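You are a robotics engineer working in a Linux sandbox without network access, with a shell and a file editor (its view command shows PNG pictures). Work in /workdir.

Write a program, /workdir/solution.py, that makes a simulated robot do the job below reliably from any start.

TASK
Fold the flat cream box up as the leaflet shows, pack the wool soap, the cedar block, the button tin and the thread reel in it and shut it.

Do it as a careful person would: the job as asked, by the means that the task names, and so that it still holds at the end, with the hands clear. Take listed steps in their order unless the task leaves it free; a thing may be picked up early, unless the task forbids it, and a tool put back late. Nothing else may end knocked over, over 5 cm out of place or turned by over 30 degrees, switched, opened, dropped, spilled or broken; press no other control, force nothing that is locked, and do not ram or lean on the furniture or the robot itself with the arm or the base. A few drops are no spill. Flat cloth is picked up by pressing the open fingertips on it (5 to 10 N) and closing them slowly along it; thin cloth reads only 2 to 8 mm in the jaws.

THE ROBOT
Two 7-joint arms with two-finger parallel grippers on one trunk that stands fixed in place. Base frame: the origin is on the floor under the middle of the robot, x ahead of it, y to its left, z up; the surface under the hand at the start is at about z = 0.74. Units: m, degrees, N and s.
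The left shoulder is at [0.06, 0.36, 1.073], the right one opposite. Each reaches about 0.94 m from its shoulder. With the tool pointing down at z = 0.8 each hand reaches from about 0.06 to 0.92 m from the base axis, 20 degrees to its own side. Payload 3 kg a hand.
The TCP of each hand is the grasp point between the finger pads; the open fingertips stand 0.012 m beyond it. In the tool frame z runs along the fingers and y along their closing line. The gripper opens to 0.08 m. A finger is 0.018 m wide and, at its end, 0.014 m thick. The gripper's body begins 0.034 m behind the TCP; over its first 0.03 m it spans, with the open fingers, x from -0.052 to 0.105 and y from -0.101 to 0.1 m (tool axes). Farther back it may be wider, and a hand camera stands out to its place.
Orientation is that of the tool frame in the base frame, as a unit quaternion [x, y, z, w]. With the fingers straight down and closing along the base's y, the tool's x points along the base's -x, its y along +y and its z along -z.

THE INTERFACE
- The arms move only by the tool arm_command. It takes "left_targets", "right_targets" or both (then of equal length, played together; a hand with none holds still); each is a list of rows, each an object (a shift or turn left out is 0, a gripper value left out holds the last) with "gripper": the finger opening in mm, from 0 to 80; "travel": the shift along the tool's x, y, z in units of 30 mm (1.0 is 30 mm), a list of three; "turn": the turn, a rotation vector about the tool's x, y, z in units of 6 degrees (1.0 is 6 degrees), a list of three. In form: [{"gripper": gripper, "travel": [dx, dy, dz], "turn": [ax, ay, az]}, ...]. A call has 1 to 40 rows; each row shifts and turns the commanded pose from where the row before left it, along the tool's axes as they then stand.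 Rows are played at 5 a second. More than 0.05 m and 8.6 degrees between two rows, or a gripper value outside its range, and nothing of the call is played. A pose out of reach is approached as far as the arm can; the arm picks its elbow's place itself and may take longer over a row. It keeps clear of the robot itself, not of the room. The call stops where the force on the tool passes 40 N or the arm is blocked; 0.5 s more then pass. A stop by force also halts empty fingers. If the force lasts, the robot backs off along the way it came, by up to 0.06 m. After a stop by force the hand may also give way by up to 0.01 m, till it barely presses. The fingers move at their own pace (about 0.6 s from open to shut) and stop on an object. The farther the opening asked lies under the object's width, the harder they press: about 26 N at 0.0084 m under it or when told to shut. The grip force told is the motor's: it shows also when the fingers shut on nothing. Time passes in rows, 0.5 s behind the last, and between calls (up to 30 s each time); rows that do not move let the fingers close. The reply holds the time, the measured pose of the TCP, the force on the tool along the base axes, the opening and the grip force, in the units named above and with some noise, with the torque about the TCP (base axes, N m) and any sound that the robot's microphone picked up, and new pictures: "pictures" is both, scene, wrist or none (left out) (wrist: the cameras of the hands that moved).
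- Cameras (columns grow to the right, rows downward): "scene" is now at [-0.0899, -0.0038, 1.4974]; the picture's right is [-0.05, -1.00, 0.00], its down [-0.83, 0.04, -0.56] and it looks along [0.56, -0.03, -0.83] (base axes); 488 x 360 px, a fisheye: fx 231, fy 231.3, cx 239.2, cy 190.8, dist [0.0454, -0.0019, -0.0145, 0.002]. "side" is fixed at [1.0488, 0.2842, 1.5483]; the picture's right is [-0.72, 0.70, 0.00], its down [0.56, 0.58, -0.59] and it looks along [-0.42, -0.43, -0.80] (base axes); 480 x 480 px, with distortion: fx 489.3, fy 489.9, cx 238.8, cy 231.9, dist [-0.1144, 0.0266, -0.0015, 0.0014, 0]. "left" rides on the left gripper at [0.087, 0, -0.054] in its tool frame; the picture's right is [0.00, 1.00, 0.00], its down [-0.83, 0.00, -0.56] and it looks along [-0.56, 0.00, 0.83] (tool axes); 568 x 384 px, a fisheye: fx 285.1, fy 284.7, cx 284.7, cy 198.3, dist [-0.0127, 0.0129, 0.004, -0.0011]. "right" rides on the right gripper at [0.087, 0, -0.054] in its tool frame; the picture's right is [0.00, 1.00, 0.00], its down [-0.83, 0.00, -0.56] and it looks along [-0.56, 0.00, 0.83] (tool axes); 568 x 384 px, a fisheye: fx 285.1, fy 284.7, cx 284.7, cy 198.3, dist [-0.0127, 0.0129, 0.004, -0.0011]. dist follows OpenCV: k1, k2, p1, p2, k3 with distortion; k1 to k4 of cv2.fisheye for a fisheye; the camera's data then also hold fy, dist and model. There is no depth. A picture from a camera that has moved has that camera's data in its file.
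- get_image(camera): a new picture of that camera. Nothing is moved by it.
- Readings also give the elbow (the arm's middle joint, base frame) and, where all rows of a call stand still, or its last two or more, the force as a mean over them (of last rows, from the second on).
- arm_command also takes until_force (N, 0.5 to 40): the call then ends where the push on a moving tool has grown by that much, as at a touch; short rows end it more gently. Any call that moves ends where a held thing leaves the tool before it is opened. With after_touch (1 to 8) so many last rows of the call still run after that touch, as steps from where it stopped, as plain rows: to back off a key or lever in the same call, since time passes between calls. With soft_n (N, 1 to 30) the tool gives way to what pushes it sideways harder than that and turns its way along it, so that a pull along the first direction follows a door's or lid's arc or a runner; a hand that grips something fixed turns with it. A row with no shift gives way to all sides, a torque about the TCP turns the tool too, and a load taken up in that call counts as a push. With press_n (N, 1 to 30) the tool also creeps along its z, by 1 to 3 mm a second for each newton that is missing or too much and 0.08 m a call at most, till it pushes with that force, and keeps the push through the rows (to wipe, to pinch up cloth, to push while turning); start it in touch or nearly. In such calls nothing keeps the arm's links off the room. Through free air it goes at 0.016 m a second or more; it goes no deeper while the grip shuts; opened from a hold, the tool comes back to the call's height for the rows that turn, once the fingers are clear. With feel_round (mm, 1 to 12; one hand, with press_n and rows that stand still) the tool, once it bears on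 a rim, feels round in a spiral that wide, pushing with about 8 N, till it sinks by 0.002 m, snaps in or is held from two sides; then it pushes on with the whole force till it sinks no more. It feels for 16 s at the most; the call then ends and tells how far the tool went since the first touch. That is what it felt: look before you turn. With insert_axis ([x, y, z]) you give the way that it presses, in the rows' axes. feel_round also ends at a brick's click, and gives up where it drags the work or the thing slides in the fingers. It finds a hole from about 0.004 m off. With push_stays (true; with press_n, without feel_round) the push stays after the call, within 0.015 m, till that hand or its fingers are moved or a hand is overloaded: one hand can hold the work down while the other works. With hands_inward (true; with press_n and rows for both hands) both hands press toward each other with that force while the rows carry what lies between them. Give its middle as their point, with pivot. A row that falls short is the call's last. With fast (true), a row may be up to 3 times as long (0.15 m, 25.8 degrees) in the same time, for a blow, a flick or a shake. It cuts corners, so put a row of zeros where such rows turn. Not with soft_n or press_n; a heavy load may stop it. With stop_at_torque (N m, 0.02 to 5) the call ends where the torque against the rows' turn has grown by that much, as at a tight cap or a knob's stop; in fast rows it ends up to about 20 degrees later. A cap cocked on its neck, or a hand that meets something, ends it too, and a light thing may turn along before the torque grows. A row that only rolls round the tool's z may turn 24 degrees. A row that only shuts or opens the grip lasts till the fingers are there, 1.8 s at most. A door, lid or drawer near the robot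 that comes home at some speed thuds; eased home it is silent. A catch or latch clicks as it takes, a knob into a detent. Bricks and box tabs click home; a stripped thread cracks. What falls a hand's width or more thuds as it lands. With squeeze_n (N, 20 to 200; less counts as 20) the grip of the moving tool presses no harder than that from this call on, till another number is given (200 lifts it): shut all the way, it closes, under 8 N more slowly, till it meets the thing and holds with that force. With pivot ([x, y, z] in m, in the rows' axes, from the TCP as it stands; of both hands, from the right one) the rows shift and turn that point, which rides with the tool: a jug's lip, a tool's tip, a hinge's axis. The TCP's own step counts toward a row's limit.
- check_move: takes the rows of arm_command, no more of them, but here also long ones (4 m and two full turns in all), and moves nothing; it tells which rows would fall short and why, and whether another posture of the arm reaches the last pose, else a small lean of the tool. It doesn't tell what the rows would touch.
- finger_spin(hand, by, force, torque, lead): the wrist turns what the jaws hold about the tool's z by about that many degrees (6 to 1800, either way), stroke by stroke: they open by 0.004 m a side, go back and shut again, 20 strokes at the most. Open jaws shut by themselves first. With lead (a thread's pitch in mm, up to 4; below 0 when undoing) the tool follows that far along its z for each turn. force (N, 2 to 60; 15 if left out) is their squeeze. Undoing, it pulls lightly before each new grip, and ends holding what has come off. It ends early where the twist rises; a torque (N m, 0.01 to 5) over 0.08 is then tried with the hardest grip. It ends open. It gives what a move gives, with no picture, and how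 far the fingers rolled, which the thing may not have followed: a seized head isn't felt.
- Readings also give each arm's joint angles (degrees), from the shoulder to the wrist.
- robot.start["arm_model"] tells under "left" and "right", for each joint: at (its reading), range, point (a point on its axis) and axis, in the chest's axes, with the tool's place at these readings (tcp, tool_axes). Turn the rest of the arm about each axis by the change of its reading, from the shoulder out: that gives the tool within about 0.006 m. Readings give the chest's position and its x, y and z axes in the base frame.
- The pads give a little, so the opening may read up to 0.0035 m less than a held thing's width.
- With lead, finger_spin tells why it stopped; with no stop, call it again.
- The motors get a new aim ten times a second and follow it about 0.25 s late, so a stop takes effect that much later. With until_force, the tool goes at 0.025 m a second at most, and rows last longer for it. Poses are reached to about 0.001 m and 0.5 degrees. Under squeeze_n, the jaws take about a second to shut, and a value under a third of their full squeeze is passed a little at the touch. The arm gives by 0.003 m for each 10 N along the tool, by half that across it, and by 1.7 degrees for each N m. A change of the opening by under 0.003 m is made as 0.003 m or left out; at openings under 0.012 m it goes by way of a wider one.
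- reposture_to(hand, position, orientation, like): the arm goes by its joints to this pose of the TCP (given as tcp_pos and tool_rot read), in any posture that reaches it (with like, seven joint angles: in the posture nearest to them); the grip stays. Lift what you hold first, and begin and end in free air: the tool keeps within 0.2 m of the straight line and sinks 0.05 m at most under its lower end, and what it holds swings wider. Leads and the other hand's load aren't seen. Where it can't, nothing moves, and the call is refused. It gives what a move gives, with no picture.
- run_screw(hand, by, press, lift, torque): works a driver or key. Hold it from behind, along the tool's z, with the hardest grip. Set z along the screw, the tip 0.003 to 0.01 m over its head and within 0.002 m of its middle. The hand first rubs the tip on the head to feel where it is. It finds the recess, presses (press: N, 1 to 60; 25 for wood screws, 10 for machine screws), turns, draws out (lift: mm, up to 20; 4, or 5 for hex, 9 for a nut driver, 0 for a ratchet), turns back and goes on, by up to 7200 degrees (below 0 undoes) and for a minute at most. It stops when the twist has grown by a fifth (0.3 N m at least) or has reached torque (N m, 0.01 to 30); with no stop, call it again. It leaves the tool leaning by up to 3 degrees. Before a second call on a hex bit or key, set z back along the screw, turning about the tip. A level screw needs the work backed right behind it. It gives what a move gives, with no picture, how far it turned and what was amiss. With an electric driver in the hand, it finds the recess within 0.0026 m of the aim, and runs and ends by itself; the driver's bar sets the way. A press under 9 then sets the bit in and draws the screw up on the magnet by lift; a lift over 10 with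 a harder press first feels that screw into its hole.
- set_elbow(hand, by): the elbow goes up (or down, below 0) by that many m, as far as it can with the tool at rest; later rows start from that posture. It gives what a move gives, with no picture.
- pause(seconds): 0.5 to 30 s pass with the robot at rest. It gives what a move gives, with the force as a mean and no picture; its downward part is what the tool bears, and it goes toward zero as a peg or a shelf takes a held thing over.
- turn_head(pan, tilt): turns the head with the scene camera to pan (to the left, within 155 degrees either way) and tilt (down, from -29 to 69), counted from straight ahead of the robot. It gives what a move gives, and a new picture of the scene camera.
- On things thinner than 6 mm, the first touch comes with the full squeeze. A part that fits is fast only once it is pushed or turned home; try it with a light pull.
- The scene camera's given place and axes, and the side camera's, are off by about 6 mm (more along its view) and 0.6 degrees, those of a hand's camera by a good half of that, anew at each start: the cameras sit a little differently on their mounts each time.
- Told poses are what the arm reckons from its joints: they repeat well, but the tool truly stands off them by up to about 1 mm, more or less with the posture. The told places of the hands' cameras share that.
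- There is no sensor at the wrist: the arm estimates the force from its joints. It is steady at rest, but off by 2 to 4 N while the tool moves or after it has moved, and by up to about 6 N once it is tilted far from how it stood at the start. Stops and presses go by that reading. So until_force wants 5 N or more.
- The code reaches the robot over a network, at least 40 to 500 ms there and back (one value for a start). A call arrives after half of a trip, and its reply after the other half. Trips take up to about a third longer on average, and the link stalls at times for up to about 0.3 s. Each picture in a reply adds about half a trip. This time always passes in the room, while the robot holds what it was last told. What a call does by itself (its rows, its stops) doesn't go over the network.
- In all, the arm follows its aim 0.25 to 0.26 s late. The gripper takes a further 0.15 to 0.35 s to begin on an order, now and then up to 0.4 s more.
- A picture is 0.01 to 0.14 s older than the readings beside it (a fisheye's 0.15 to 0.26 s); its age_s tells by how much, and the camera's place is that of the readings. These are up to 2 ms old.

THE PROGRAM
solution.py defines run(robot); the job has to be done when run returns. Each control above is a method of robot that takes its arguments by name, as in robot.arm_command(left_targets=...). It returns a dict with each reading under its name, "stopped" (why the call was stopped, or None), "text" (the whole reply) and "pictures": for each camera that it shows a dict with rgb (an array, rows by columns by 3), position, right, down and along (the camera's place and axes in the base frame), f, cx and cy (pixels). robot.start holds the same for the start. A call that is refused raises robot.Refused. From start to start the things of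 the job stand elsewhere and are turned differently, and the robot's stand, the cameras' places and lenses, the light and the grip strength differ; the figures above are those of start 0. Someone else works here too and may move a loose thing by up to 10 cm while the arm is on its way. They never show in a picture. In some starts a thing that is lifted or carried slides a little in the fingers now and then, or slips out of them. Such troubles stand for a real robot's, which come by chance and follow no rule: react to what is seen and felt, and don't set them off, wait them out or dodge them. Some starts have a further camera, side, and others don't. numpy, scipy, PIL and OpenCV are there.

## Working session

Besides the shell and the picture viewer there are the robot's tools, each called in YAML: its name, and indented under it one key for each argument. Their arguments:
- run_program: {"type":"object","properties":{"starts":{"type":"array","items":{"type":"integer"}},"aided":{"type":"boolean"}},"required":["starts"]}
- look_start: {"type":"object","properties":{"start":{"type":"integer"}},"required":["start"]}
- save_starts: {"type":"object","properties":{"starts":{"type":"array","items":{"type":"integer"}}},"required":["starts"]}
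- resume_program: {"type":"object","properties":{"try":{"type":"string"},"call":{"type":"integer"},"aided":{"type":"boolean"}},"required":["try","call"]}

Start 0 reads:
clock: 0.0
left_tcp_pos: [0.6382, 0.236, 1.0553]
left_tool_rot: [0.0, 1.0, 0.0, 0.0]
left_force: [0.0, 0.0, 0.0]
left_torque: [0.0, 0.0, 0.0]
left_opening: 0.0801
left_finger_force: 0.1
left_joint angles: [6.9, 8.3, 5.5, 110.4, -0.9, 61.3, 12.7]
left_elbow: [0.185, 0.3369, 1.374]
right_tcp_pos: [0.4633, -0.2899, 0.9758]
right_tool_rot: [0.001, 1.0, 0.0, 0.0]
right_force: [0.0, 0.0, 0.0]
right_torque: [0.0, 0.0, 0.0]
right_opening: 0.0801
right_finger_force: 0.1
right_joint angles: [5.2, -15.7, 4.7, 151.3, 1.8, 44.4, 8.6]
right_elbow: [0.0529, -0.3541, 1.3988]
chest position: [-0.0001, 0.0001, 1.0728]
chest axes: [[1.0, 0.0, 0.0], [0.0, 1.0, 0.0], [0.0, 0.0, 1.0]]
head pan, tilt: [-2.9, 56.1]
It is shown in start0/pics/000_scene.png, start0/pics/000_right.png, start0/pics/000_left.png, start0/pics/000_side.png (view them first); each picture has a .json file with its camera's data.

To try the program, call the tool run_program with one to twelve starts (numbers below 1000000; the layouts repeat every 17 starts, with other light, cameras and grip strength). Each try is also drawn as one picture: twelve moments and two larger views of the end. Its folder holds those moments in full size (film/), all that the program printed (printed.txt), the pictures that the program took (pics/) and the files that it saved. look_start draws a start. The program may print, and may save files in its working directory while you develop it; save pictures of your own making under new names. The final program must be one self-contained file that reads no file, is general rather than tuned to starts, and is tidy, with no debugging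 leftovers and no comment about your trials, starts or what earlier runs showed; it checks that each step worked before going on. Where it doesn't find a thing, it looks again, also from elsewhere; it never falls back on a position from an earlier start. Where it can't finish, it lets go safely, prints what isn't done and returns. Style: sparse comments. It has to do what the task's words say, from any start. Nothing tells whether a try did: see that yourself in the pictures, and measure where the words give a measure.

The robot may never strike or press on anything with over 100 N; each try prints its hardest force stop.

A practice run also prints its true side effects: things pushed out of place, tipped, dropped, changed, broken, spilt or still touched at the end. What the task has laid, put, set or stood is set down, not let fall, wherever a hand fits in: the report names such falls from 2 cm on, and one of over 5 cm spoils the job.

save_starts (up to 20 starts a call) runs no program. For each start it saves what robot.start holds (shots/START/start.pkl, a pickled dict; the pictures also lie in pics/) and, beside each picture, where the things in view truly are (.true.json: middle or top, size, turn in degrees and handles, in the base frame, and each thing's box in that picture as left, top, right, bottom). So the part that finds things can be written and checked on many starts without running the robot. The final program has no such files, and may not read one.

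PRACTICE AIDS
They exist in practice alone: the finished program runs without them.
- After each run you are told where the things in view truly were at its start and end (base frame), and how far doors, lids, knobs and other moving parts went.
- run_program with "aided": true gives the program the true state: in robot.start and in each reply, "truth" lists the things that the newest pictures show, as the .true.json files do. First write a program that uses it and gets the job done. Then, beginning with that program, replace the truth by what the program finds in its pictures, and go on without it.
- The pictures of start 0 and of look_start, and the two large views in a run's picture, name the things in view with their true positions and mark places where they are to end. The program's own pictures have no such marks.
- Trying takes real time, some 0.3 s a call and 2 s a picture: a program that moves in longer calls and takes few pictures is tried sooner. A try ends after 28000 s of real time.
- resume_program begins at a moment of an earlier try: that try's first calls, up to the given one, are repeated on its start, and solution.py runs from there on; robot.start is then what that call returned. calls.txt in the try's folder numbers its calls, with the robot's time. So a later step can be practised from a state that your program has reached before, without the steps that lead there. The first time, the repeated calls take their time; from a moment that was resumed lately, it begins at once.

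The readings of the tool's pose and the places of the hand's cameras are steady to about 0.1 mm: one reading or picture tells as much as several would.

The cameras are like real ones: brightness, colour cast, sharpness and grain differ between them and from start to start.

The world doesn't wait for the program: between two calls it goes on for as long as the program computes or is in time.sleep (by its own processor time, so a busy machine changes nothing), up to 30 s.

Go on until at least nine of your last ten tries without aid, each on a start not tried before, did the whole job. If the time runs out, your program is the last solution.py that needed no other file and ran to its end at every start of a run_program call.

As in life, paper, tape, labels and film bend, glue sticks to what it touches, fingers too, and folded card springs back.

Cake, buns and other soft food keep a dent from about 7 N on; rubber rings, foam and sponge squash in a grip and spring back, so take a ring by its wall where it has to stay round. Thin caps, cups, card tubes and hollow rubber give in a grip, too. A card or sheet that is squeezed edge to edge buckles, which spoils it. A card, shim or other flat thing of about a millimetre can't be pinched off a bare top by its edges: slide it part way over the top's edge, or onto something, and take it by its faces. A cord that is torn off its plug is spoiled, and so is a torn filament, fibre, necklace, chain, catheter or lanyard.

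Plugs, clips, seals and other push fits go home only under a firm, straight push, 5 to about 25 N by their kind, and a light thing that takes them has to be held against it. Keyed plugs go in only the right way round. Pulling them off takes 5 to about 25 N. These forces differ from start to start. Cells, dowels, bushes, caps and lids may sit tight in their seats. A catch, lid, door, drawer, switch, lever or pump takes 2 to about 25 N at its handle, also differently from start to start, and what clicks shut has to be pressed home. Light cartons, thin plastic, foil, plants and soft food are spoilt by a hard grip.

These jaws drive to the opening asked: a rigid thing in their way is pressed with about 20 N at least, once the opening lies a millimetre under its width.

```bash
cd /workdir; ls -laR . | head -50; for f in start0/pics/*.json; do echo $f; cat $f; echo; done; nproc; free -g; python3 -c "import numpy, scipy, cv2, PIL; print(numpy.__version__, scipy.__version__, cv2.__version__, PIL.__version__)"; pip list 2>/dev/null
```

```text
.:
total 16
drwxr-xr-x  4 agent agent 4096 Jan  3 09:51 .
drwxr-xr-x 22 root  root  4096 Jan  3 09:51 ..
drwxr-xr-x  2 agent agent 4096 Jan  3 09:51 pics
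drwxr-xr-x  3 agent agent 4096 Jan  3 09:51 start0

./pics:
total 8
drwxr-xr-x 2 agent agent 4096 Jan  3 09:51 .
drwxr-xr-x 4 agent agent 4096 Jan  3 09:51 ..

./start0:
total 12
drwxr-xr-x 3 agent agent 4096 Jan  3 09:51 .
drwxr-xr-x 4 agent agent 4096 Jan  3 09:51 ..
drwxr-xr-x 2 agent agent 4096 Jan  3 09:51 pics

./start0/pics:
total 1292
drwxr-xr-x 2 agent agent   4096 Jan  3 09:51 .
drwxr-xr-x 3 agent agent   4096 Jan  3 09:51 ..
-rw-r--r-- 1 agent agent    271 Jan  1  1970 000_left.json
-rw-r--r-- 1 agent agent 354910 Jan  1  1970 000_left.png
-rw-r--r-- 1 agent agent    271 Jan  1  1970 000_right.json
-rw-r--r-- 1 agent agent 324944 Jan  1  1970 000_right.png
-rw-r--r-- 1 agent agent    277 Jan  1  1970 000_scene.json
-rw-r--r-- 1 agent agent 269788 Jan  1  1970 000_scene.png
-rw-r--r-- 1 agent agent    277 Jan  1  1970 000_side.json
-rw-r--r-- 1 agent agent 340331 Jan  1  1970 000_side.png
start0/pics/000_left.json
{"position": [0.5522, 0.2358, 1.1089], "right": [0.001, 1.0, 0.0004], "down": [0.8263, -0.0011, 0.5633], "along": [0.5633, -0.0002, -0.8263], "f": 285.1, "cx": 284.7, "cy": 198.3, "fy": 284.7, "dist": [-0.0127, 0.0129, 0.004, -0.0011], "model": "fisheye", "age_s": 0.174}
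start0/pics/000_right.json
{"position": [0.3779, -0.289, 1.0282], "right": [0.0024, 1.0, 0.0001], "down": [0.8264, -0.002, 0.5631], "along": [0.5631, -0.0013, -0.8264], "f": 285.1, "cx": 284.7, "cy": 198.3, "fy": 284.7, "dist": [-0.0127, 0.0129, 0.004, -0.0011], "model": "fisheye", "age_s": 0.249}
start0/pics/000_scene.json
{"position": [-0.0899, -0.0038, 1.4974], "right": [-0.0511, -0.9987, 0.0], "down": [-0.8293, 0.0424, -0.5572], "along": [0.5565, -0.0284, -0.8304], "f": 231.0, "cx": 239.2, "cy": 190.8, "fy": 231.3, "dist": [0.0454, -0.0019, -0.0145, 0.002], "model": "fisheye", "age_s": 0.249}
start0/pics/000_side.json
{"position": [1.0488, 0.2842, 1.5483], "right": [-0.7159, 0.6982, 0.0], "down": [0.5614, 0.5757, -0.5945], "along": [-0.4151, -0.4256, -0.8041], "f": 489.3, "cx": 238.8, "cy": 231.9, "fy": 489.9, "dist": [-0.1144, 0.0266, -0.0015, 0.0014, 0], "model": "radial", "age_s": 0.033}
2
               total        used        free      shared  buff/cache   available
Mem:               3           0           3           0           0           3
Swap:              0           0           0
2.3.5 1.16.1 4.12.0 12.3.0
```

View /workdir/start0/pics/000_scene.png

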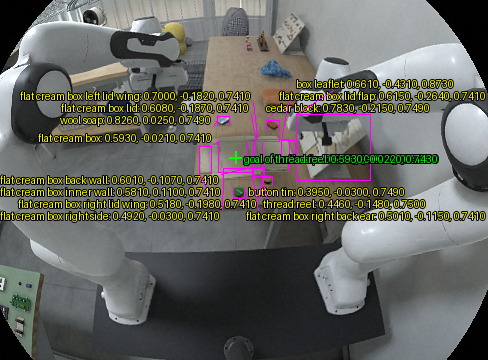

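View /workdir/start0/pics/000_right.png

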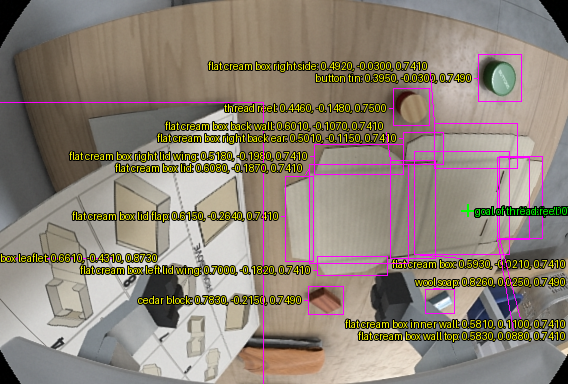

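View /workdir/start0/pics/000_left.png

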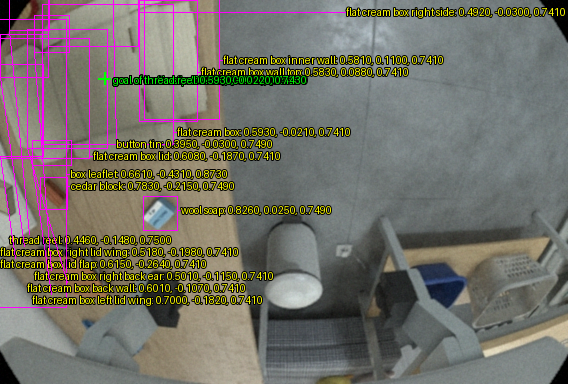

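View /workdir/start0/pics/000_side.png

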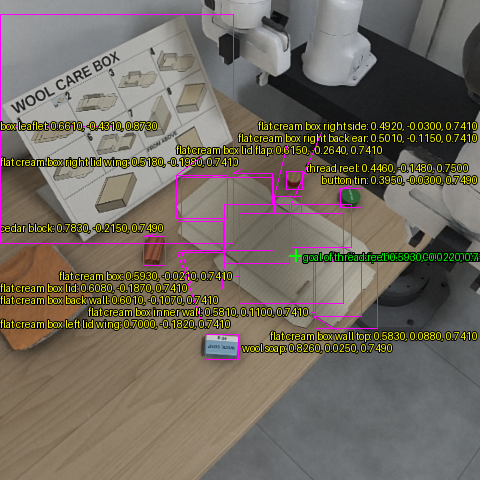

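save_starts:
  starts: [0,1,2,3,4,5,6,7,8,9,10,11,12,13,14,15,16]

```text
shots/0: start.pkl, pics/000_scene.true.json, pics/000_right.true.json, pics/000_left.true.json, pics/000_side.true.json
shots/1: start.pkl, pics/000_scene.true.json, pics/000_right.true.json, pics/000_left.true.json, pics/000_side.true.json
shots/2: start.pkl, pics/000_scene.true.json, pics/000_right.true.json, pics/000_left.true.json, pics/000_side.true.json
shots/3: start.pkl, pics/000_scene.true.json, pics/000_right.true.json, pics/000_left.true.json, pics/000_side.true.json
shots/4: start.pkl, pics/000_scene.true.json, pics/000_right.true.json, pics/000_left.true.json, pics/000_side.true.json
shots/5: start.pkl, pics/000_scene.true.json, pics/000_right.true.json, pics/000_left.true.json, pics/000_side.true.json
shots/6: start.pkl, pics/000_scene.true.json, pics/000_right.true.json, pics/000_left.true.json, pics/000_side.true.json
shots/7: start.pkl, pics/000_scene.true.json, pics/000_right.true.json, pics/000_left.true.json, pics/000_side.true.json
shots/8: start.pkl, pics/000_scene.true.json, pics/000_right.true.json, pics/000_left.true.json, pics/000_side.true.json
shots/9: start.pkl, pics/000_scene.true.json, pics/000_right.true.json, pics/000_left.true.json, pics/000_side.true.json
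shots/10: start.pkl, pics/000_scene.true.json, pics/000_right.true.json, pics/000_left.true.json, pics/000_side.true.json
shots/11: start.pkl, pics/000_scene.true.json, pics/000_right.true.json, pics/000_left.true.json, pics/000_side.true.json
shots/12: start.pkl, pics/000_scene.true.json, pics/000_right.true.json, pics/000_left.true.json, pics/000_side.true.json
shots/13: start.pkl, pics/000_scene.true.json, pics/000_right.true.json, pics/000_left.true.json, pics/000_side.true.json
shots/14: start.pkl, pics/000_scene.true.json, pics/000_right.true.json, pics/000_left.true.json, pics/000_side.true.json
shots/15: start.pkl, pics/000_scene.true.json, pics/000_right.true.json, pics/000_left.true.json, pics/000_side.true.json
shots/16: start.pkl, pics/000_scene.true.json, pics/000_right.true.json, pics/000_left.true.json, pics/000_side.true.json
```

```bash
cd /workdir; ls -R shots/0; cat shots/0/pics/000_scene.true.json; echo; cat shots/0/pics/000_right.true.json; python3 -c "
import pickle
d=pickle.load(open('shots/0/start.pkl','rb'))
for k,v in d.items():
    if k=='pictures':
        for c,p in v.items(): print(c,{a:(b if a!='rgb' else b.shape) for a,b in p.items()})
    else: print(k,':',v)
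"
```

```text
shots/0:
pics
start.pkl

shots/0/pics:
000_left.json
000_left.png
000_left.true.json
000_right.json
000_right.png
000_right.true.json
000_scene.json
000_scene.png
000_scene.true.json
000_side.json
000_side.png
000_side.true.json
{"time_s": 0.0, "things": [{"name": "flat cream box", "centre": [0.593, -0.021, 0.741], "size": [0.163, 0.133, 0.003], "yaw": -175.0, "tilt": 0, "foot_top_z": [0.74, 0.743], "box": [218, 141, 253, 172]}, {"name": "wool soap", "centre": [0.826, 0.025, 0.749], "size": [0.056, 0.036, 0.019], "yaw": -48.0, "tilt": 0, "foot_top_z": [0.74, 0.759], "box": [217, 116, 229, 125]}, {"name": "flat cream box inside", "top": [0.593, -0.022, 0.743], "size": [0.136, 0.096], "yaw": -175.0}, {"name": "cedar block", "centre": [0.783, -0.215, 0.749], "size": [0.055, 0.032, 0.018], "yaw": -140.0, "tilt": 0, "foot_top_z": [0.74, 0.758], "box": [266, 120, 279, 131]}, {"name": "button tin", "centre": [0.395, -0.03, 0.749], "size": [0.042, 0.042, 0.018], "yaw": 49.0, "tilt": 0, "foot_top_z": [0.74, 0.758], "box": [233, 187, 244, 198]}, {"name": "thread reel", "centre": [0.446, -0.148, 0.75], "size": [0.032, 0.032, 0.021], "yaw": 32.0, "tilt": 0, "foot_top_z": [0.74, 0.761], "box": [263, 176, 272, 185]}, {"name": "flat cream box right lid wing", "centre": [0.518, -0.198, 0.741], "handles": [[0.51, -0.207, 0.741]], "moves": "turns", "axis": [-0.09, 1.0, 0.0], "pivot": [0.532, -0.194, 0.741], "now": 0.0, "shut_open": [90.0, 0.0], "box": [263, 163, 288, 171]}, {"name": "flat cream box lid flap", "centre": [0.615, -0.264, 0.741], "handles": [[0.616, -0.271, 0.741]], "moves": "turns", "axis": [-1.0, -0.09, 0.0], "pivot": [0.614, -0.248, 0.741], "now": 0.0, "shut_open": [90.0, 0.0], "box": [281, 140, 295, 162]}, {"name": "box leaflet", "centre": [0.661, -0.431, 0.873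], "size": [0.42, 0.193, 0.265], "yaw": -180.0, "tilt": 0, "foot_top_z": [0.74, 1.005], "box": [296, 114, 370, 180]}, {"name": "flat cream box lid", "centre": [0.608, -0.187, 0.741], "moves": "turns", "axis": [-1.0, -0.09, 0.0], "pivot": [0.603, -0.126, 0.741], "now": -0.0, "shut_open": [90.0, 0.0], "box": [255, 139, 289, 167]}, {"name": "flat cream box right back ear", "centre": [0.501, -0.115, 0.741], "handles": [[0.506, -0.131, 0.741]], "moves": "turns", "axis": [-1.0, -0.09, 0.0], "pivot": [0.498, -0.093, 0.741], "now": 0.0, "shut_open": [90.0, 0.0], "box": [252, 168, 264, 176]}, {"name": "flat cream box back wall", "centre": [0.601, -0.107, 0.741], "moves": "turns", "axis": [-1.0, -0.09, 0.0], "pivot": [0.599, -0.087, 0.741], "now": -0.0, "shut_open": [90.0, 0.0], "box": [247, 141, 262, 168]}, {"name": "flat cream box inner wall", "centre": [0.581, 0.11, 0.741], "handles": [[0.58, 0.121, 0.741]], "moves": "turns", "axis": [1.0, 0.09, 0.0], "pivot": [0.583, 0.091, 0.741], "now": 0.0, "shut_open": [90.0, 0.0], "box": [199, 146, 211, 173]}, {"name": "flat cream box left lid wing", "centre": [0.7, -0.182, 0.741], "handles": [[0.709, -0.189, 0.741]], "moves": "turns", "axis": [0.09, -1.0, 0.0], "pivot": [0.685, -0.18, 0.741], "now": 0.0, "shut_open": [90.0, 0.0], "box": [257, 135, 279, 141]}, {"name": "flat cream box right side", "centre": [0.492, -0.03, 0.741], "moves": "turns", "axis": [-0.09, 1.0, 0.0], "pivot": [0.512, -0.028, 0.741], "now": 0.0, "shut_open": [90.0, 0.0], "box": [223, 168, 253, 179]}, {"name": "flat cream box wall top", "centre": [0.583, 0.088, 0.741], "moves": "turns", "axis": [1.0, 0.09, 0.0], "pivot": [0.584, 0.084, 0.741], "now": -0.0, "shut_open": [90.0, 0.0]}]}
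{"time_s": 0.0, "things": [{"name": "flat cream box", "centre": [0.593, -0.021, 0.741], "size": [0.163, 0.133, 0.003], "yaw": -175.0, "tilt": 0, "foot_top_z": [0.74, 0.743], "box": [414, 151, 509, 254]}, {"name": "wool soap", "centre": [0.826, 0.025, 0.749], "size": [0.056, 0.036, 0.019], "yaw": -48.0, "tilt": 0, "foot_top_z": [0.74, 0.759], "box": [425, 289, 454, 313]}, {"name": "flat cream box inside", "top": [0.593, -0.022, 0.743], "size": [0.136, 0.096], "yaw": -175.0}, {"name": "cedar block", "centre": [0.783, -0.215, 0.749], "size": [0.055, 0.032, 0.018], "yaw": -140.0, "tilt": 0, "foot_top_z": [0.74, 0.758], "box": [308, 286, 343, 314]}, {"name": "button tin", "centre": [0.395, -0.03, 0.749], "size": [0.042, 0.042, 0.018], "yaw": 49.0, "tilt": 0, "foot_top_z": [0.74, 0.758], "box": [478, 54, 521, 101]}, {"name": "thread reel", "centre": [0.446, -0.148, 0.75], "size": [0.032, 0.032, 0.021], "yaw": 32.0, "tilt": 0, "foot_top_z": [0.74, 0.761], "box": [393, 88, 429, 125]}, {"name": "flat cream box right lid wing", "centre": [0.518, -0.198, 0.741], "handles": [[0.51, -0.207, 0.741]], "moves": "turns", "axis": [-0.09, 1.0, 0.0], "pivot": [0.532, -0.194, 0.741], "now": 0.0, "shut_open": [90.0, 0.0], "box": [314, 144, 403, 174]}, {"name": "flat cream box lid flap", "centre": [0.615, -0.264, 0.741], "handles": [[0.616, -0.271, 0.741]], "moves": "turns", "axis": [-1.0, -0.09, 0.0], "pivot": [0.614, -0.248, 0.741], "now": 0.0, "shut_open": [90.0, 0.0], "box": [285, 176, 313, 261]}, {"name": "box leaflet", "centre": [0.661, -0.431, 0.873], "size": [0.42, 0.193, 0.265], "yaw": -180.0, "tilt": 0, "foot_top_z": [0.74, 1.005], "box": [-39, 102, 263, 420]}, {"name": "flat cream box lid", "centre": [0.608, -0.187, 0.741], "moves": "turns", "axis": [-1.0, -0.09, 0.0], "pivot": [0.603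, -0.126, 0.741], "now": -0.0, "shut_open": [90.0, 0.0], "box": [309, 164, 408, 263]}, {"name": "flat cream box right back ear", "centre": [0.501, -0.115, 0.741], "handles": [[0.506, -0.131, 0.741]], "moves": "turns", "axis": [-1.0, -0.09, 0.0], "pivot": [0.498, -0.093, 0.741], "now": 0.0, "shut_open": [90.0, 0.0], "box": [403, 132, 443, 164]}, {"name": "flat cream box back wall", "centre": [0.601, -0.107, 0.741], "moves": "turns", "axis": [-1.0, -0.09, 0.0], "pivot": [0.599, -0.087, 0.741], "now": -0.0, "shut_open": [90.0, 0.0], "box": [390, 160, 435, 258]}, {"name": "flat cream box inner wall", "centre": [0.581, 0.11, 0.741], "handles": [[0.58, 0.121, 0.741]], "moves": "turns", "axis": [1.0, 0.09, 0.0], "pivot": [0.583, 0.091, 0.741], "now": 0.0, "shut_open": [90.0, 0.0], "box": [499, 156, 542, 238]}, {"name": "flat cream box left lid wing", "centre": [0.7, -0.182, 0.741], "handles": [[0.709, -0.189, 0.741]], "moves": "turns", "axis": [0.09, -1.0, 0.0], "pivot": [0.685, -0.18, 0.741], "now": 0.0, "shut_open": [90.0, 0.0], "box": [317, 256, 387, 275]}, {"name": "flat cream box right side", "centre": [0.492, -0.03, 0.741], "moves": "turns", "axis": [-0.09, 1.0, 0.0], "pivot": [0.512, -0.028, 0.741], "now": 0.0, "shut_open": [90.0, 0.0], "box": [434, 123, 517, 168]}, {"name": "flat cream box wall top", "centre": [0.583, 0.088, 0.741], "moves": "turns", "axis": [1.0, 0.09, 0.0], "pivot": [0.584, 0.084, 0.741], "now": -0.0, "shut_open": [90.0, 0.0], "box": [497, 157, 529, 239]}]}stopped : None
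text : clock: 0.0
left_tcp_pos: [0.6382, 0.236, 1.0553]
left_tool_rot: [0.0, 1.0, 0.0, 0.0]
left_force: [0.0, 0.0, 0.0]
left_torque: [0.0, 0.0, 0.0]
left_opening: 0.0801
left_finger_force: 0.1
left_joint angles: [6.9, 8.3, 5.5, 110.4, -0.9, 61.3, 12.7]
left_elbow: [0.185, 0.3369, 1.374]
right_tcp_pos: [0.4633, -0.2899, 0.9758]
right_tool_rot: [0.001, 1.0, 0.0, 0.0]
right_force: [0.0, 0.0, 0.0]
right_torque: [0.0, 0.0, 0.0]
right_opening: 0.0801
right_finger_force: 0.1
right_joint angles: [5.2, -15.7, 4.7, 151.3, 1.8, 44.4, 8.6]
right_elbow: [0.0529, -0.3541, 1.3988]
chest position: [-0.0001, 0.0001, 1.0728]
chest axes: [[1.0, 0.0, 0.0], [0.0, 1.0, 0.0], [0.0, 0.0, 1.0]]
head pan, tilt: [-2.9, 56.1]
clock : 0.0
left_tcp_pos : [0.6382, 0.236, 1.0553]
left_tool_rot : [0.0, 1.0, 0.0, 0.0]
left_force : [0.0, 0.0, 0.0]
left_torque : [0.0, 0.0, 0.0]
left_opening : 0.0801
left_finger_force : 0.1
left_joint angles : [6.9, 8.3, 5.5, 110.4, -0.9, 61.3, 12.7]
left_elbow : [0.185, 0.3369, 1.374]
right_tcp_pos : [0.4633, -0.2899, 0.9758]
right_tool_rot : [0.001, 1.0, 0.0, 0.0]
right_force : [0.0, 0.0, 0.0]
right_torque : [0.0, 0.0, 0.0]
right_opening : 0.0801
right_finger_force : 0.1
right_joint angles : [5.2, -15.7, 4.7, 151.3, 1.8, 44.4, 8.6]
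right_elbow : [0.0529, -0.3541, 1.3988]
chest position : [-0.0001, 0.0001, 1.0728]
chest axes : [[1.0, 0.0, 0.0], [0.0, 1.0, 0.0], [0.0, 0.0, 1.0]]
head pan, tilt : [-2.9, 56.1]
scene {'position': array([-0.0899, -0.0038,  1.4974]), 'right': array([-0.0511, -0.9987,  0.    ]), 'down': array([-0.8293,  0.0424, -0.5572]), 'along': array([ 0.5565, -0.0284, -0.8304]), 'f': 231.0, 'cx': 239.2, 'cy': 190.8, 'fy': 231.3, 'dist': array([ 0.0454, -0.0019, -0.0145,  0.002 ]), 'model': 'fisheye', 'age_s': 0.249, 'rgb': (360, 488, 3)}
right {'position': array([ 0.3779, -0.289 ,  1.0282]), 'right': array([2.4e-03, 1.0e+00, 1.0e-04]), 'down': array([ 0.8264, -0.002 ,  0.5631]), 'along': array([ 0.5631, -0.0013, -0.8264]), 'f': 285.1, 'cx': 284.7, 'cy': 198.3, 'fy': 284.7, 'dist': array([-0.0127,  0.0129,  0.004 , -0.0011]), 'model': 'fisheye', 'age_s': 0.249, 'rgb': (384, 568, 3)}
left {'position': array([0.5522, 0.2358, 1.1089]), 'right': array([1.e-03, 1.e+00, 4.e-04]), 'down': array([ 0.8263, -0.0011,  0.5633]), 'along': array([ 5.633e-01, -2.000e-04, -8.263e-01]), 'f': 285.1, 'cx': 284.7, 'cy': 198.3, 'fy': 284.7, 'dist': array([-0.0127,  0.0129,  0.004 , -0.0011]), 'model': 'fisheye', 'age_s': 0.174, 'rgb': (384, 568, 3)}
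side {'position': array([1.0488, 0.2842, 1.5483]), 'right': array([-0.7159,  0.6982,  0.    ]), 'down': array([ 0.5614,  0.5757, -0.5945]), 'along': array([-0.4151, -0.4256, -0.8041]), 'f': 489.3, 'cx': 238.8, 'cy': 231.9, 'fy': 489.9, 'dist': array([-0.1144,  0.0266, -0.0015,  0.0014,  0.    ]), 'model': 'radial', 'age_s': 0.033, 'rgb': (480, 480, 3)}
arm_model : {'left': {'at': [6.88, 8.25, 5.47, 110.44, -0.9, 61.35, 12.72], 'range': [[-164.0, 164.0], [-99.0, 99.0], [-164.0, 164.0], [6.0, 174.0], [-164.0, 164.0], [-33.0, 179.0], [-209.0, 119.0]], 'point': [[0.06, 0.36, 0.0], [0.06, 0.36, 0.0], [0.105, 0.3546, 0.3127], [0.1848, 0.337, 0.3009], [0.5524, 0.2554, 0.1892], [0.5524, 0.2554, 0.1892], [0.6382, 0.236, 0.0822]], 'axis': [[0.0, 0.0, -1.0], [0.1198, 0.9928, 0.0], [-0.1425, 0.0172, -0.9896], [0.2129, 0.977, -0.0137], [-0.856, 0.1933, 0.4795], [0.2203, 0.9754, 0.0], [0.0, 0.0, 1.0]], 'slides': [False, False, False, False, False, False, False], 'tcp': [0.6382, 0.236, -0.0178], 'tool_axes': [[-1.0, 0.0001, 0.0], [0.0001, 1.0, 0.0], [0.0, 0.0, -1.0]]}, 'right': {'at': [5.24, -15.75, 4.75, 151.3, 1.81, 44.42, 8.6], 'range': [[-164.0, 164.0], [-99.0, 99.0], [-164.0, 164.0], [6.0, 174.0], [-164.0, 164.0], [-33.0, 179.0], [-209.0, 119.0]], 'point': [[0.06, -0.36, 0.0], [0.06, -0.36, 0.0], [-0.0254, -0.3678, 0.3041], [0.0528, -0.3538, 0.3265], [0.3764, -0.3028, 0.1098], [0.3764, -0.3028, 0.1098], [0.4634, -0.2897, 0.0028]], 'axis': [[0.0, 0.0, 1.0], [-0.0914, 0.9958, 0.0], [-0.2702, -0.0248, 0.9625], [-0.1704, 0.9851, -0.0225], [0.6921, 0.1035, -0.7144], [-0.1481, 0.989, -0.0003], [-0.0001, -0.0003, -1.0]], 'slides': [False, False, False, False, False, False, False], 'tcp': [0.4634, -0.2898, -0.0972], 'tool_axes': [[-1.0, 0.0015, 0.0001], [0.0015, 1.0, -0.0003], [-0.0001, -0.0003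, -1.0]]}}
```

```bash
cd /workdir; mkdir -p view; python3 -c "
import cv2, numpy as np
for c in ['side','right','left','scene']:
    im=cv2.imread(f'shots/0/pics/000_{c}.png')
    cv2.imwrite(f'view/s0_{c}.png',cv2.resize(im,None,fx=2.5,fy=2.5,interpolation=cv2.INTER_CUBIC))
"
```

```text
(no output)
```

View /workdir/view/s0_side.png

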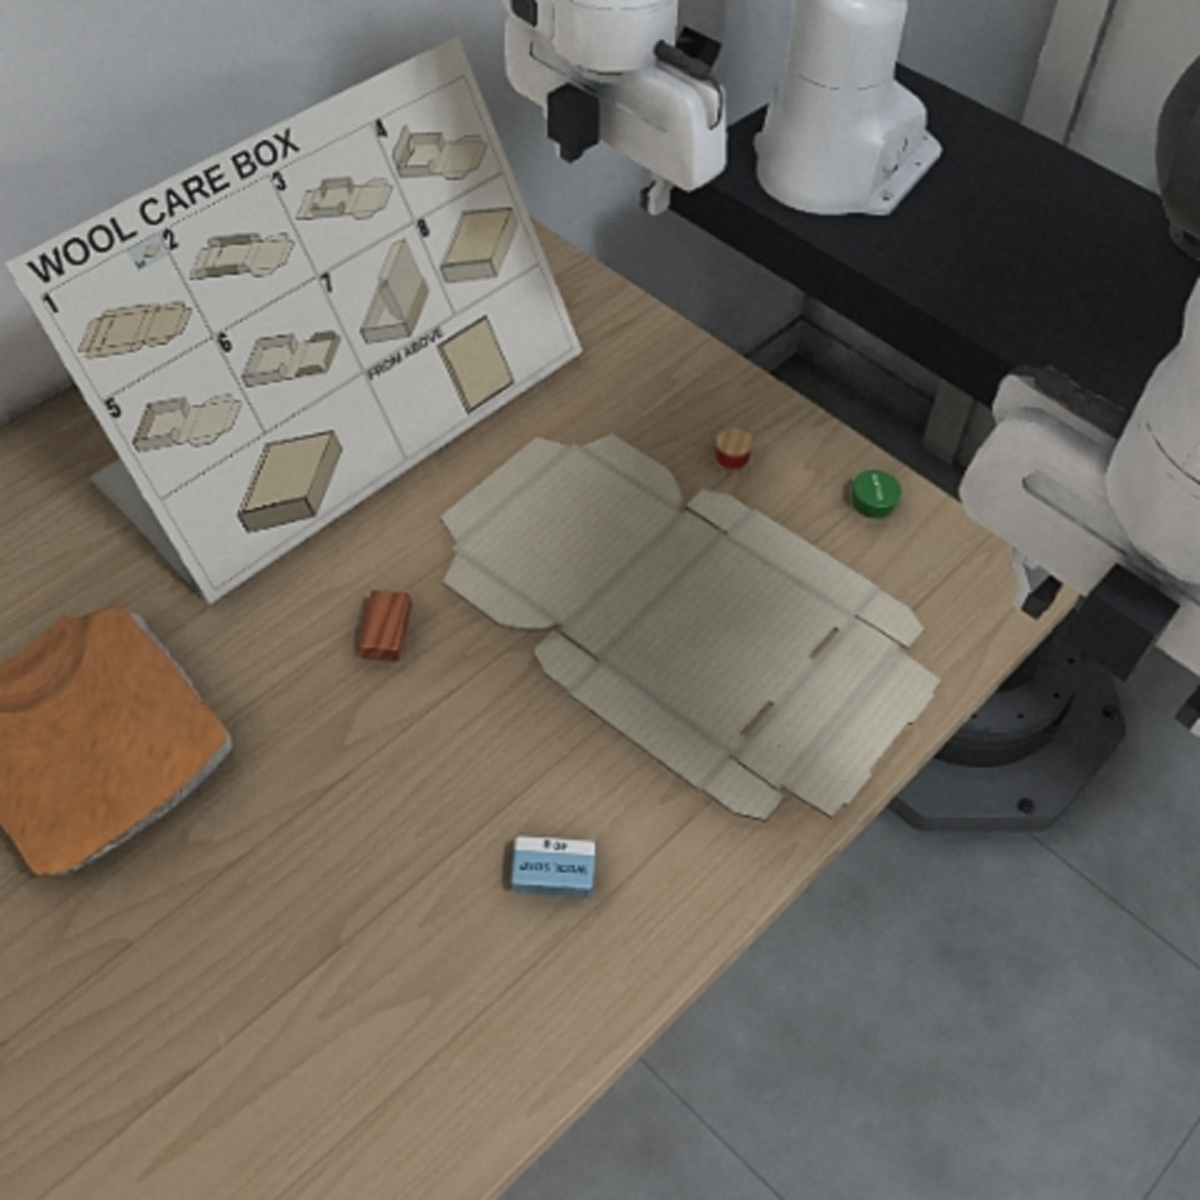

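View /workdir/view/s0_right.png

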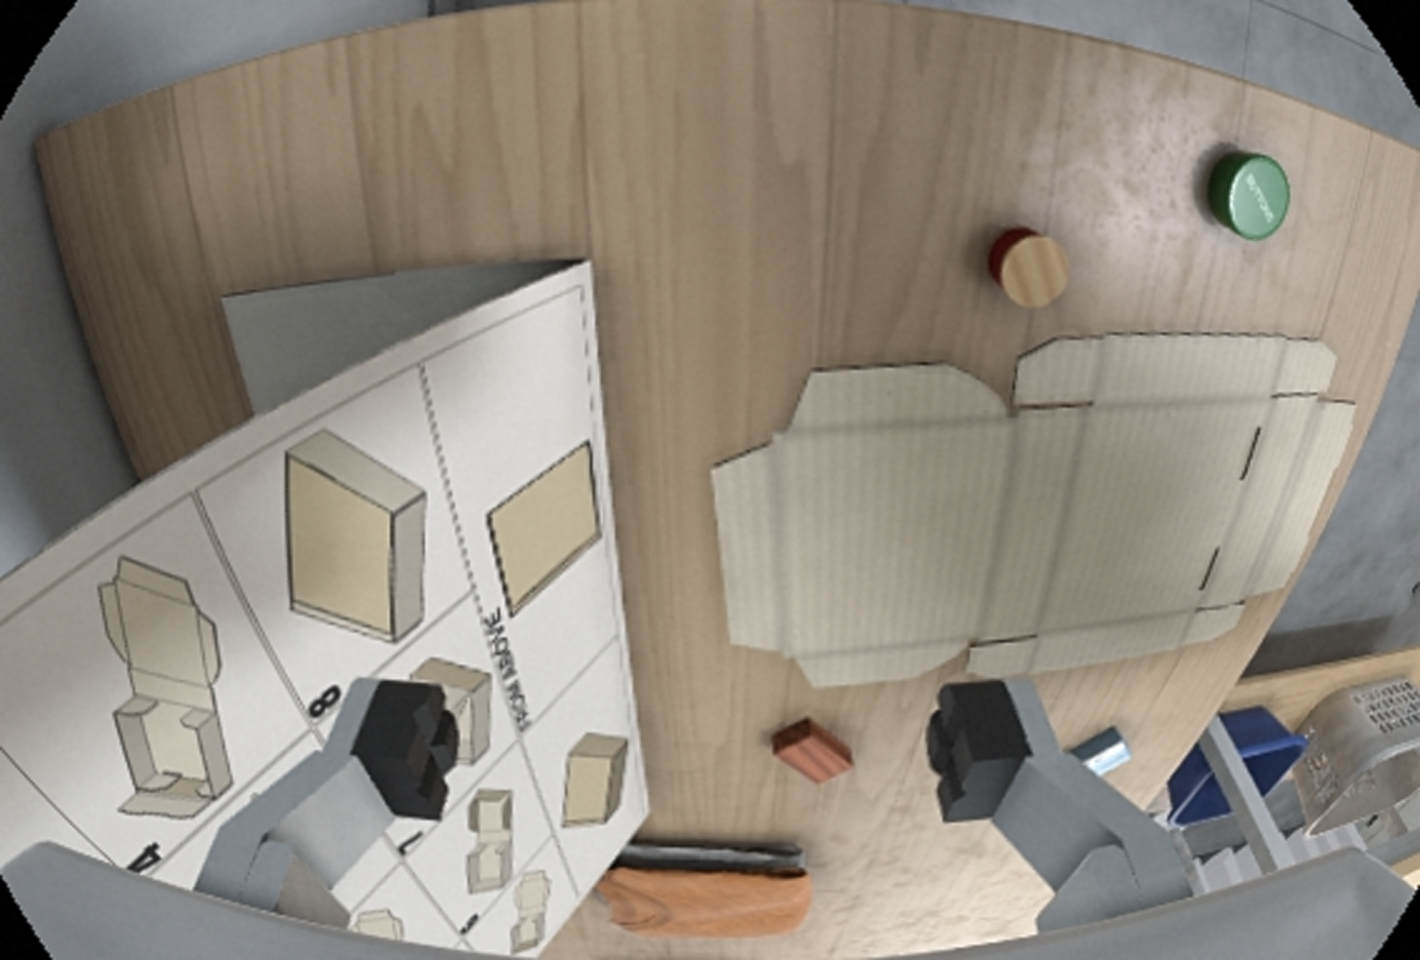

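```bash
cd /workdir; python3 -c "
import cv2, numpy as np, json, pickle
for c in ['side','right','left','scene']:
    ims=[]
    for s in range(17):
        im=cv2.imread(f'shots/{s}/pics/000_{c}.png')
        if im is None: im=np.zeros_like(ims[0])
        if ims: im=cv2.resize(im,ims[0].shape[1::-1])
        cv2.putText(im,str(s),(10,30),0,1,(0,0,255),2)
        ims.append(im)
    ims.append(np.zeros_like(ims[0]))
    for k in range(2):
        g=np.vstack([np.hstack(ims[9*k+3*i:9*k+3*i+3]) for i in range(3)])
        cv2.imwrite(f'view/all_{c}{k}.png',g)
for s in range(17):
    T={}
    for c in ['side','right','left','scene']:
        try:
            for t in json.load(open(f'shots/{s}/pics/000_{c}.true.json'))['things']: T[t['name']]=t
        except Exception as e: pass
    d=pickle.load(open(f'shots/{s}/start.pkl','rb'))
    print('---',s, d['left_tcp_pos'],d['right_tcp_pos'],d['head pan, tilt'],list(d['pictures']),d['chest position'])
    for n,t in T.items():
        if 'size' in t: print('  ',n,t.get('centre',t.get('top')),t['size'],t['yaw'],t.get('foot_top_z'))
"
```

```text
--- 0 [0.6382, 0.236, 1.0553] [0.4633, -0.2899, 0.9758] [-2.9, 56.1] ['scene', 'right', 'left', 'side'] [-0.0001, 0.0001, 1.0728]
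   flat cream box [0.593, -0.021, 0.741] [0.163, 0.133, 0.003] -175.0 [0.74, 0.743]
   wool soap [0.826, 0.025, 0.749] [0.056, 0.036, 0.019] -48.0 [0.74, 0.759]
   flat cream box inside [0.593, -0.022, 0.743] [0.136, 0.096] -175.0 None
   cedar block [0.783, -0.215, 0.749] [0.055, 0.032, 0.018] -140.0 [0.74, 0.758]
   button tin [0.395, -0.03, 0.749] [0.042, 0.042, 0.018] 49.0 [0.74, 0.758]
   thread reel [0.446, -0.148, 0.75] [0.032, 0.032, 0.021] 32.0 [0.74, 0.761]
   box leaflet [0.661, -0.431, 0.873] [0.42, 0.193, 0.265] -180.0 [0.74, 1.005]
--- 1 [0.6322, 0.245, 1.0671] [0.549, -0.2149, 1.0456] [17.2, 47.8] ['scene', 'right', 'left', 'side'] [0.0002, -0.0, 1.073]
   flat cream box [0.626, -0.014, 0.741] [0.163, 0.133, 0.003] -172.0 [0.74, 0.743]
   wool soap [0.839, -0.043, 0.749] [0.056, 0.036, 0.019] 42.0 [0.74, 0.759]
   flat cream box inside [0.627, -0.015, 0.743] [0.136, 0.096] -172.0 None
   cedar block [0.793, 0.032, 0.749] [0.055, 0.032, 0.018] -13.0 [0.74, 0.758]
   button tin [0.42, 0.098, 0.749] [0.042, 0.042, 0.018] 77.0 [0.74, 0.758]
   thread reel [0.426, -0.133, 0.75] [0.032, 0.032, 0.021] 128.0 [0.74, 0.761]
   box leaflet [0.614, -0.45, 0.873] [0.42, 0.193, 0.265] -171.0 [0.74, 1.005]
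--- 2 [0.5893, 0.2008, 1.0059] [0.6472, -0.1923, 1.0503] [-19.6, 55.9] ['scene', 'right', 'left', 'side'] [-0.0, 0.0001, 1.0731]
   flat cream box [0.574, 0.049, 0.741] [0.163, 0.133, 0.003] -166.0 [0.74, 0.743]
   wool soap [0.779, -0.116, 0.749] [0.056, 0.036, 0.019] -115.0 [0.74, 0.759]
   flat cream box inside [0.574, 0.048, 0.743] [0.136, 0.096] -166.0 None
   cedar block [0.876, 0.096, 0.749] [0.055, 0.032, 0.018] 6.0 [0.74, 0.758]
   button tin [0.393, -0.112, 0.749] [0.042, 0.042, 0.018] -81.0 [0.74, 0.758]
   thread reel [0.385, 0.127, 0.75] [0.032, 0.032, 0.021] 25.0 [0.74, 0.761]
   box leaflet [0.567, -0.4, 0.873] [0.42, 0.193, 0.265] 168.0 [0.74, 1.005]
--- 3 [0.4941, 0.1485, 1.0072] [0.4664, -0.3331, 1.0524] [-5.5, 51.6] ['scene', 'right', 'left', 'side'] [0.0, 0.0001, 1.0731]
   flat cream box [0.524, -0.079, 0.741] [0.163, 0.133, 0.003] 169.0 [0.74, 0.743]
   wool soap [0.826, -0.003, 0.749] [0.056, 0.036, 0.019] -10.0 [0.74, 0.759]
   flat cream box inside [0.524, -0.081, 0.743] [0.136, 0.096] 169.0 None
   cedar block [0.705, -0.22, 0.749] [0.055, 0.032, 0.018] 149.0 [0.74, 0.758]
   button tin [0.36, -0.013, 0.749] [0.042, 0.042, 0.018] -80.0 [0.74, 0.758]
   thread reel [0.336, -0.148, 0.75] [0.032, 0.032, 0.021] 123.0 [0.74, 0.761]
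--- 4 [0.5855, 0.3644, 1.0117] [0.5851, -0.1514, 1.0728] [3.2, 50.9] ['scene', 'right', 'left', 'side'] [-0.0001, 0.0001, 1.0729]
   flat cream box [0.627, 0.084, 0.741] [0.163, 0.133, 0.003] -8.0 [0.74, 0.743]
   wool soap [0.792, -0.119, 0.749] [0.056, 0.036, 0.019] 122.0 [0.74, 0.759]
   flat cream box inside [0.628, 0.086, 0.743] [0.136, 0.096] -8.0 None
   cedar block [0.829, 0.187, 0.749] [0.055, 0.032, 0.018] -78.0 [0.74, 0.758]
   button tin [0.454, 0.202, 0.749] [0.042, 0.042, 0.018] -39.0 [0.74, 0.758]
   thread reel [0.449, 0.06, 0.75] [0.032, 0.032, 0.021] -165.0 [0.74, 0.761]
   box leaflet [0.708, -0.378, 0.873] [0.42, 0.193, 0.265] 167.0 [0.74, 1.005]
--- 5 [0.6056, 0.2363, 1.0183] [0.572, -0.1791, 0.978] [-19.3, 36.5] ['scene', 'right', 'left', 'side'] [-0.0001, -0.0001, 1.0729]
   flat cream box [0.611, 0.008, 0.741] [0.163, 0.133, 0.003] 154.0 [0.74, 0.743]
   wool soap [0.883, 0.084, 0.749] [0.056, 0.036, 0.019] 78.0 [0.74, 0.759]
   flat cream box inside [0.61, 0.006, 0.743] [0.136, 0.096] 154.0 None
   cedar block [0.776, -0.058, 0.749] [0.055, 0.032, 0.018] 86.0 [0.74, 0.758]
   button tin [0.377, -0.031, 0.749] [0.042, 0.042, 0.018] -28.0 [0.74, 0.758]
   thread reel [0.403, 0.071, 0.75] [0.032, 0.032, 0.021] -82.0 [0.74, 0.761]
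--- 6 [0.5507, 0.2857, 1.033] [0.4943, -0.1902, 1.0546] [4.2, 50.2] ['scene', 'right', 'left', 'side'] [-0.0, -0.0, 1.0731]
   flat cream box [0.642, 0.014, 0.741] [0.163, 0.133, 0.003] 157.0 [0.74, 0.743]
   wool soap [0.834, 0.102, 0.749] [0.056, 0.036, 0.019] 171.0 [0.74, 0.759]
   flat cream box inside [0.641, 0.012, 0.743] [0.136, 0.096] 157.0 None
   cedar block [0.825, -0.099, 0.749] [0.055, 0.032, 0.018] 134.0 [0.74, 0.758]
   button tin [0.393, 0.032, 0.749] [0.042, 0.042, 0.018] 109.0 [0.74, 0.758]
   thread reel [0.484, 0.082, 0.75] [0.032, 0.032, 0.021] 93.0 [0.74, 0.761]
   box leaflet [0.616, -0.431, 0.873] [0.42, 0.193, 0.265] -165.0 [0.74, 1.005]
--- 7 [0.4814, 0.2316, 0.9831] [0.6617, -0.2086, 1.0626] [-11.5, 50.1] ['scene', 'right', 'left', 'side'] [-0.0, -0.0001, 1.073]
   flat cream box [0.593, 0.107, 0.741] [0.163, 0.133, 0.003] -180.0 [0.74, 0.743]
   wool soap [0.833, -0.011, 0.749] [0.056, 0.036, 0.019] 116.0 [0.74, 0.759]
   flat cream box inside [0.593, 0.105, 0.743] [0.136, 0.096] -180.0 None
   cedar block [0.814, 0.106, 0.749] [0.055, 0.032, 0.018] -40.0 [0.74, 0.758]
   button tin [0.41, 0.187, 0.749] [0.042, 0.042, 0.018] -52.0 [0.74, 0.758]
   thread reel [0.399, -0.024, 0.75] [0.032, 0.032, 0.021] 178.0 [0.74, 0.761]
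   box leaflet [0.584, -0.37, 0.873] [0.42, 0.193, 0.265] -174.0 [0.74, 1.005]
--- 8 [0.6418, 0.2713, 1.0172] [0.6096, -0.2278, 1.0194] [9.2, 51.6] ['scene', 'right', 'left', 'side'] [0.0002, -0.0001, 1.0731]
   flat cream box [0.553, 0.043, 0.741] [0.163, 0.133, 0.003] -178.0 [0.74, 0.743]
   wool soap [0.828, -0.059, 0.749] [0.056, 0.036, 0.019] -1.0 [0.74, 0.759]
   flat cream box inside [0.553, 0.041, 0.743] [0.136, 0.096] -178.0 None
   cedar block [0.793, -0.144, 0.749] [0.055, 0.032, 0.018] 5.0 [0.74, 0.758]
   button tin [0.335, 0.14, 0.749] [0.042, 0.042, 0.018] 158.0 [0.74, 0.758]
   thread reel [0.363, -0.063, 0.75] [0.032, 0.032, 0.021] -16.0 [0.74, 0.761]
   box leaflet [0.549, -0.414, 0.873] [0.42, 0.193, 0.265] -173.0 [0.74, 1.005]
--- 9 [0.5751, 0.1216, 1.0492] [0.5168, -0.3394, 1.0579] [-14.5, 44.3] ['scene', 'right', 'left', 'side'] [0.0001, -0.0002, 1.0728]
   flat cream box [0.631, -0.127, 0.741] [0.163, 0.133, 0.003] 159.0 [0.74, 0.743]
   wool soap [0.77, -0.28, 0.749] [0.056, 0.036, 0.019] 99.0 [0.74, 0.759]
   flat cream box inside [0.631, -0.128, 0.743] [0.136, 0.096] 159.0 None
   cedar block [0.855, -0.137, 0.749] [0.055, 0.032, 0.018] 16.0 [0.74, 0.758]
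   button tin [0.407, -0.063, 0.749] [0.042, 0.042, 0.018] 78.0 [0.74, 0.758]
   thread reel [0.393, -0.203, 0.75] [0.032, 0.032, 0.021] 90.0 [0.74, 0.761]
   box leaflet [0.619, -0.488, 0.873] [0.42, 0.193, 0.265] -172.0 [0.74, 1.005]
--- 10 [0.5282, 0.1262, 1.0624] [0.5849, -0.3644, 1.0262] [18.1, 52.0] ['scene', 'right', 'left', 'side'] [-0.0001, 0.0, 1.073]
   flat cream box [0.627, -0.09, 0.741] [0.163, 0.133, 0.003] 164.0 [0.74, 0.743]
   wool soap [0.857, -0.115, 0.749] [0.056, 0.036, 0.019] 164.0 [0.74, 0.759]
   flat cream box inside [0.626, -0.092, 0.743] [0.136, 0.096] 164.0 None
   cedar block [0.802, 0.028, 0.749] [0.055, 0.032, 0.018] 41.0 [0.74, 0.758]
   button tin [0.401, -0.046, 0.749] [0.042, 0.042, 0.018] 71.0 [0.74, 0.758]
   thread reel [0.447, -0.124, 0.75] [0.032, 0.032, 0.021] -50.0 [0.74, 0.761]
   box leaflet [0.654, -0.546, 0.873] [0.42, 0.193, 0.265] -171.0 [0.74, 1.005]
--- 11 [0.6039, 0.2409, 1.0556] [0.5059, -0.2084, 1.0299] [-24.3, 41.7] ['scene', 'right', 'left', 'side'] [-0.0001, -0.0, 1.0731]
   flat cream box [0.568, -0.014, 0.741] [0.163, 0.133, 0.003] -156.0 [0.74, 0.743]
   wool soap [0.827, -0.049, 0.749] [0.056, 0.036, 0.019] -120.0 [0.74, 0.759]
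   flat cream box inside [0.569, -0.016, 0.743] [0.136, 0.096] -156.0 None
   cedar block [0.77, 0.067, 0.749] [0.055, 0.032, 0.018] -134.0 [0.74, 0.758]
   button tin [0.406, -0.089, 0.749] [0.042, 0.042, 0.018] -109.0 [0.74, 0.758]
   thread reel [0.355, -0.213, 0.75] [0.032, 0.032, 0.021] -114.0 [0.74, 0.761]
   box leaflet [0.56, -0.425, 0.873] [0.42, 0.193, 0.265] 179.0 [0.74, 1.005]
--- 12 [0.4825, 0.0509, 0.9993] [0.4448, -0.3444, 1.0115] [-23.3, 50.8] ['scene', 'right', 'left', 'side'] [0.0, -0.0001, 1.0731]
   flat cream box [0.56, -0.05, 0.741] [0.163, 0.133, 0.003] -178.0 [0.74, 0.743]
   wool soap [0.867, -0.113, 0.749] [0.056, 0.036, 0.019] -159.0 [0.74, 0.759]
   flat cream box inside [0.56, -0.051, 0.743] [0.136, 0.096] -178.0 None
   cedar block [0.793, -0.148, 0.749] [0.055, 0.032, 0.018] 89.0 [0.74, 0.758]
   button tin [0.405, -0.161, 0.749] [0.042, 0.042, 0.018] -135.0 [0.74, 0.758]
   thread reel [0.41, -0.265, 0.75] [0.032, 0.032, 0.021] 53.0 [0.74, 0.761]
--- 13 [0.5559, 0.2582, 1.0548] [0.5851, -0.157, 1.0277] [10.3, 43.4] ['scene', 'right', 'left', 'side'] [0.0001, -0.0001, 1.0729]
   flat cream box [0.659, 0.004, 0.741] [0.163, 0.133, 0.003] -172.0 [0.74, 0.743]
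   wool soap [0.873, -0.105, 0.749] [0.056, 0.036, 0.019] 101.0 [0.74, 0.759]
   flat cream box inside [0.66, 0.002, 0.743] [0.136, 0.096] -172.0 None
   cedar block [0.862, 0.055, 0.749] [0.055, 0.032, 0.018] -150.0 [0.74, 0.758]
   button tin [0.529, 0.156, 0.749] [0.042, 0.042, 0.018] -141.0 [0.74, 0.758]
   thread reel [0.451, 0.157, 0.75] [0.032, 0.032, 0.021] -153.0 [0.74, 0.761]
--- 14 [0.5997, 0.1744, 1.0185] [0.4195, -0.3103, 0.9987] [12.9, 32.3] ['scene', 'right', 'left', 'side'] [0.0, 0.0, 1.0728]
   flat cream box [0.585, -0.102, 0.741] [0.163, 0.133, 0.003] 166.0 [0.74, 0.743]
   wool soap [0.8, -0.014, 0.749] [0.056, 0.036, 0.019] -3.0 [0.74, 0.759]
   flat cream box inside [0.584, -0.104, 0.743] [0.136, 0.096] 166.0 None
   cedar block [0.749, -0.266, 0.749] [0.055, 0.032, 0.018] -28.0 [0.74, 0.758]
   button tin [0.431, -0.004, 0.749] [0.042, 0.042, 0.018] 24.0 [0.74, 0.758]
   thread reel [0.396, -0.222, 0.75] [0.032, 0.032, 0.021] -8.0 [0.74, 0.761]
   box leaflet [0.59, -0.488, 0.873] [0.42, 0.193, 0.265] 173.0 [0.74, 1.005]
--- 15 [0.5538, 0.3702, 1.0688] [0.6077, -0.2137, 1.0097] [2.4, 49.7] ['scene', 'right', 'left', 'side'] [-0.0001, -0.0, 1.0729]
   flat cream box [0.684, 0.075, 0.741] [0.163, 0.133, 0.003] 160.0 [0.74, 0.743]
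   wool soap [0.853, -0.043, 0.749] [0.056, 0.036, 0.019] 25.0 [0.74, 0.759]
   flat cream box inside [0.683, 0.074, 0.743] [0.136, 0.096] 160.0 None
   cedar block [0.878, 0.155, 0.749] [0.055, 0.032, 0.018] -126.0 [0.74, 0.758]
   button tin [0.482, 0.121, 0.749] [0.042, 0.042, 0.018] -70.0 [0.74, 0.758]
   thread reel [0.478, -0.025, 0.75] [0.032, 0.032, 0.021] 47.0 [0.74, 0.761]
   box leaflet [0.641, -0.35, 0.873] [0.42, 0.193, 0.265] 168.0 [0.74, 1.005]
--- 16 [0.522, 0.2747, 0.996] [0.6172, -0.2841, 1.0189] [-3.4, 52.9] ['scene', 'right', 'left', 'side'] [-0.0002, -0.0, 1.0731]
   flat cream box [0.567, 0.008, 0.741] [0.163, 0.133, 0.003] -179.0 [0.74, 0.743]
   wool soap [0.74, 0.134, 0.749] [0.056, 0.036, 0.019] 75.0 [0.74, 0.759]
   flat cream box inside [0.567, 0.006, 0.743] [0.136, 0.096] -179.0 None
   cedar block [0.742, -0.042, 0.749] [0.055, 0.032, 0.018] -28.0 [0.74, 0.758]
   button tin [0.409, 0.18, 0.749] [0.042, 0.042, 0.018] 114.0 [0.74, 0.758]
   thread reel [0.373, -0.077, 0.75] [0.032, 0.032, 0.021] -69.0 [0.74, 0.761]
   box leaflet [0.586, -0.394, 0.873] [0.42, 0.193, 0.265] 169.0 [0.74, 1.005]
```

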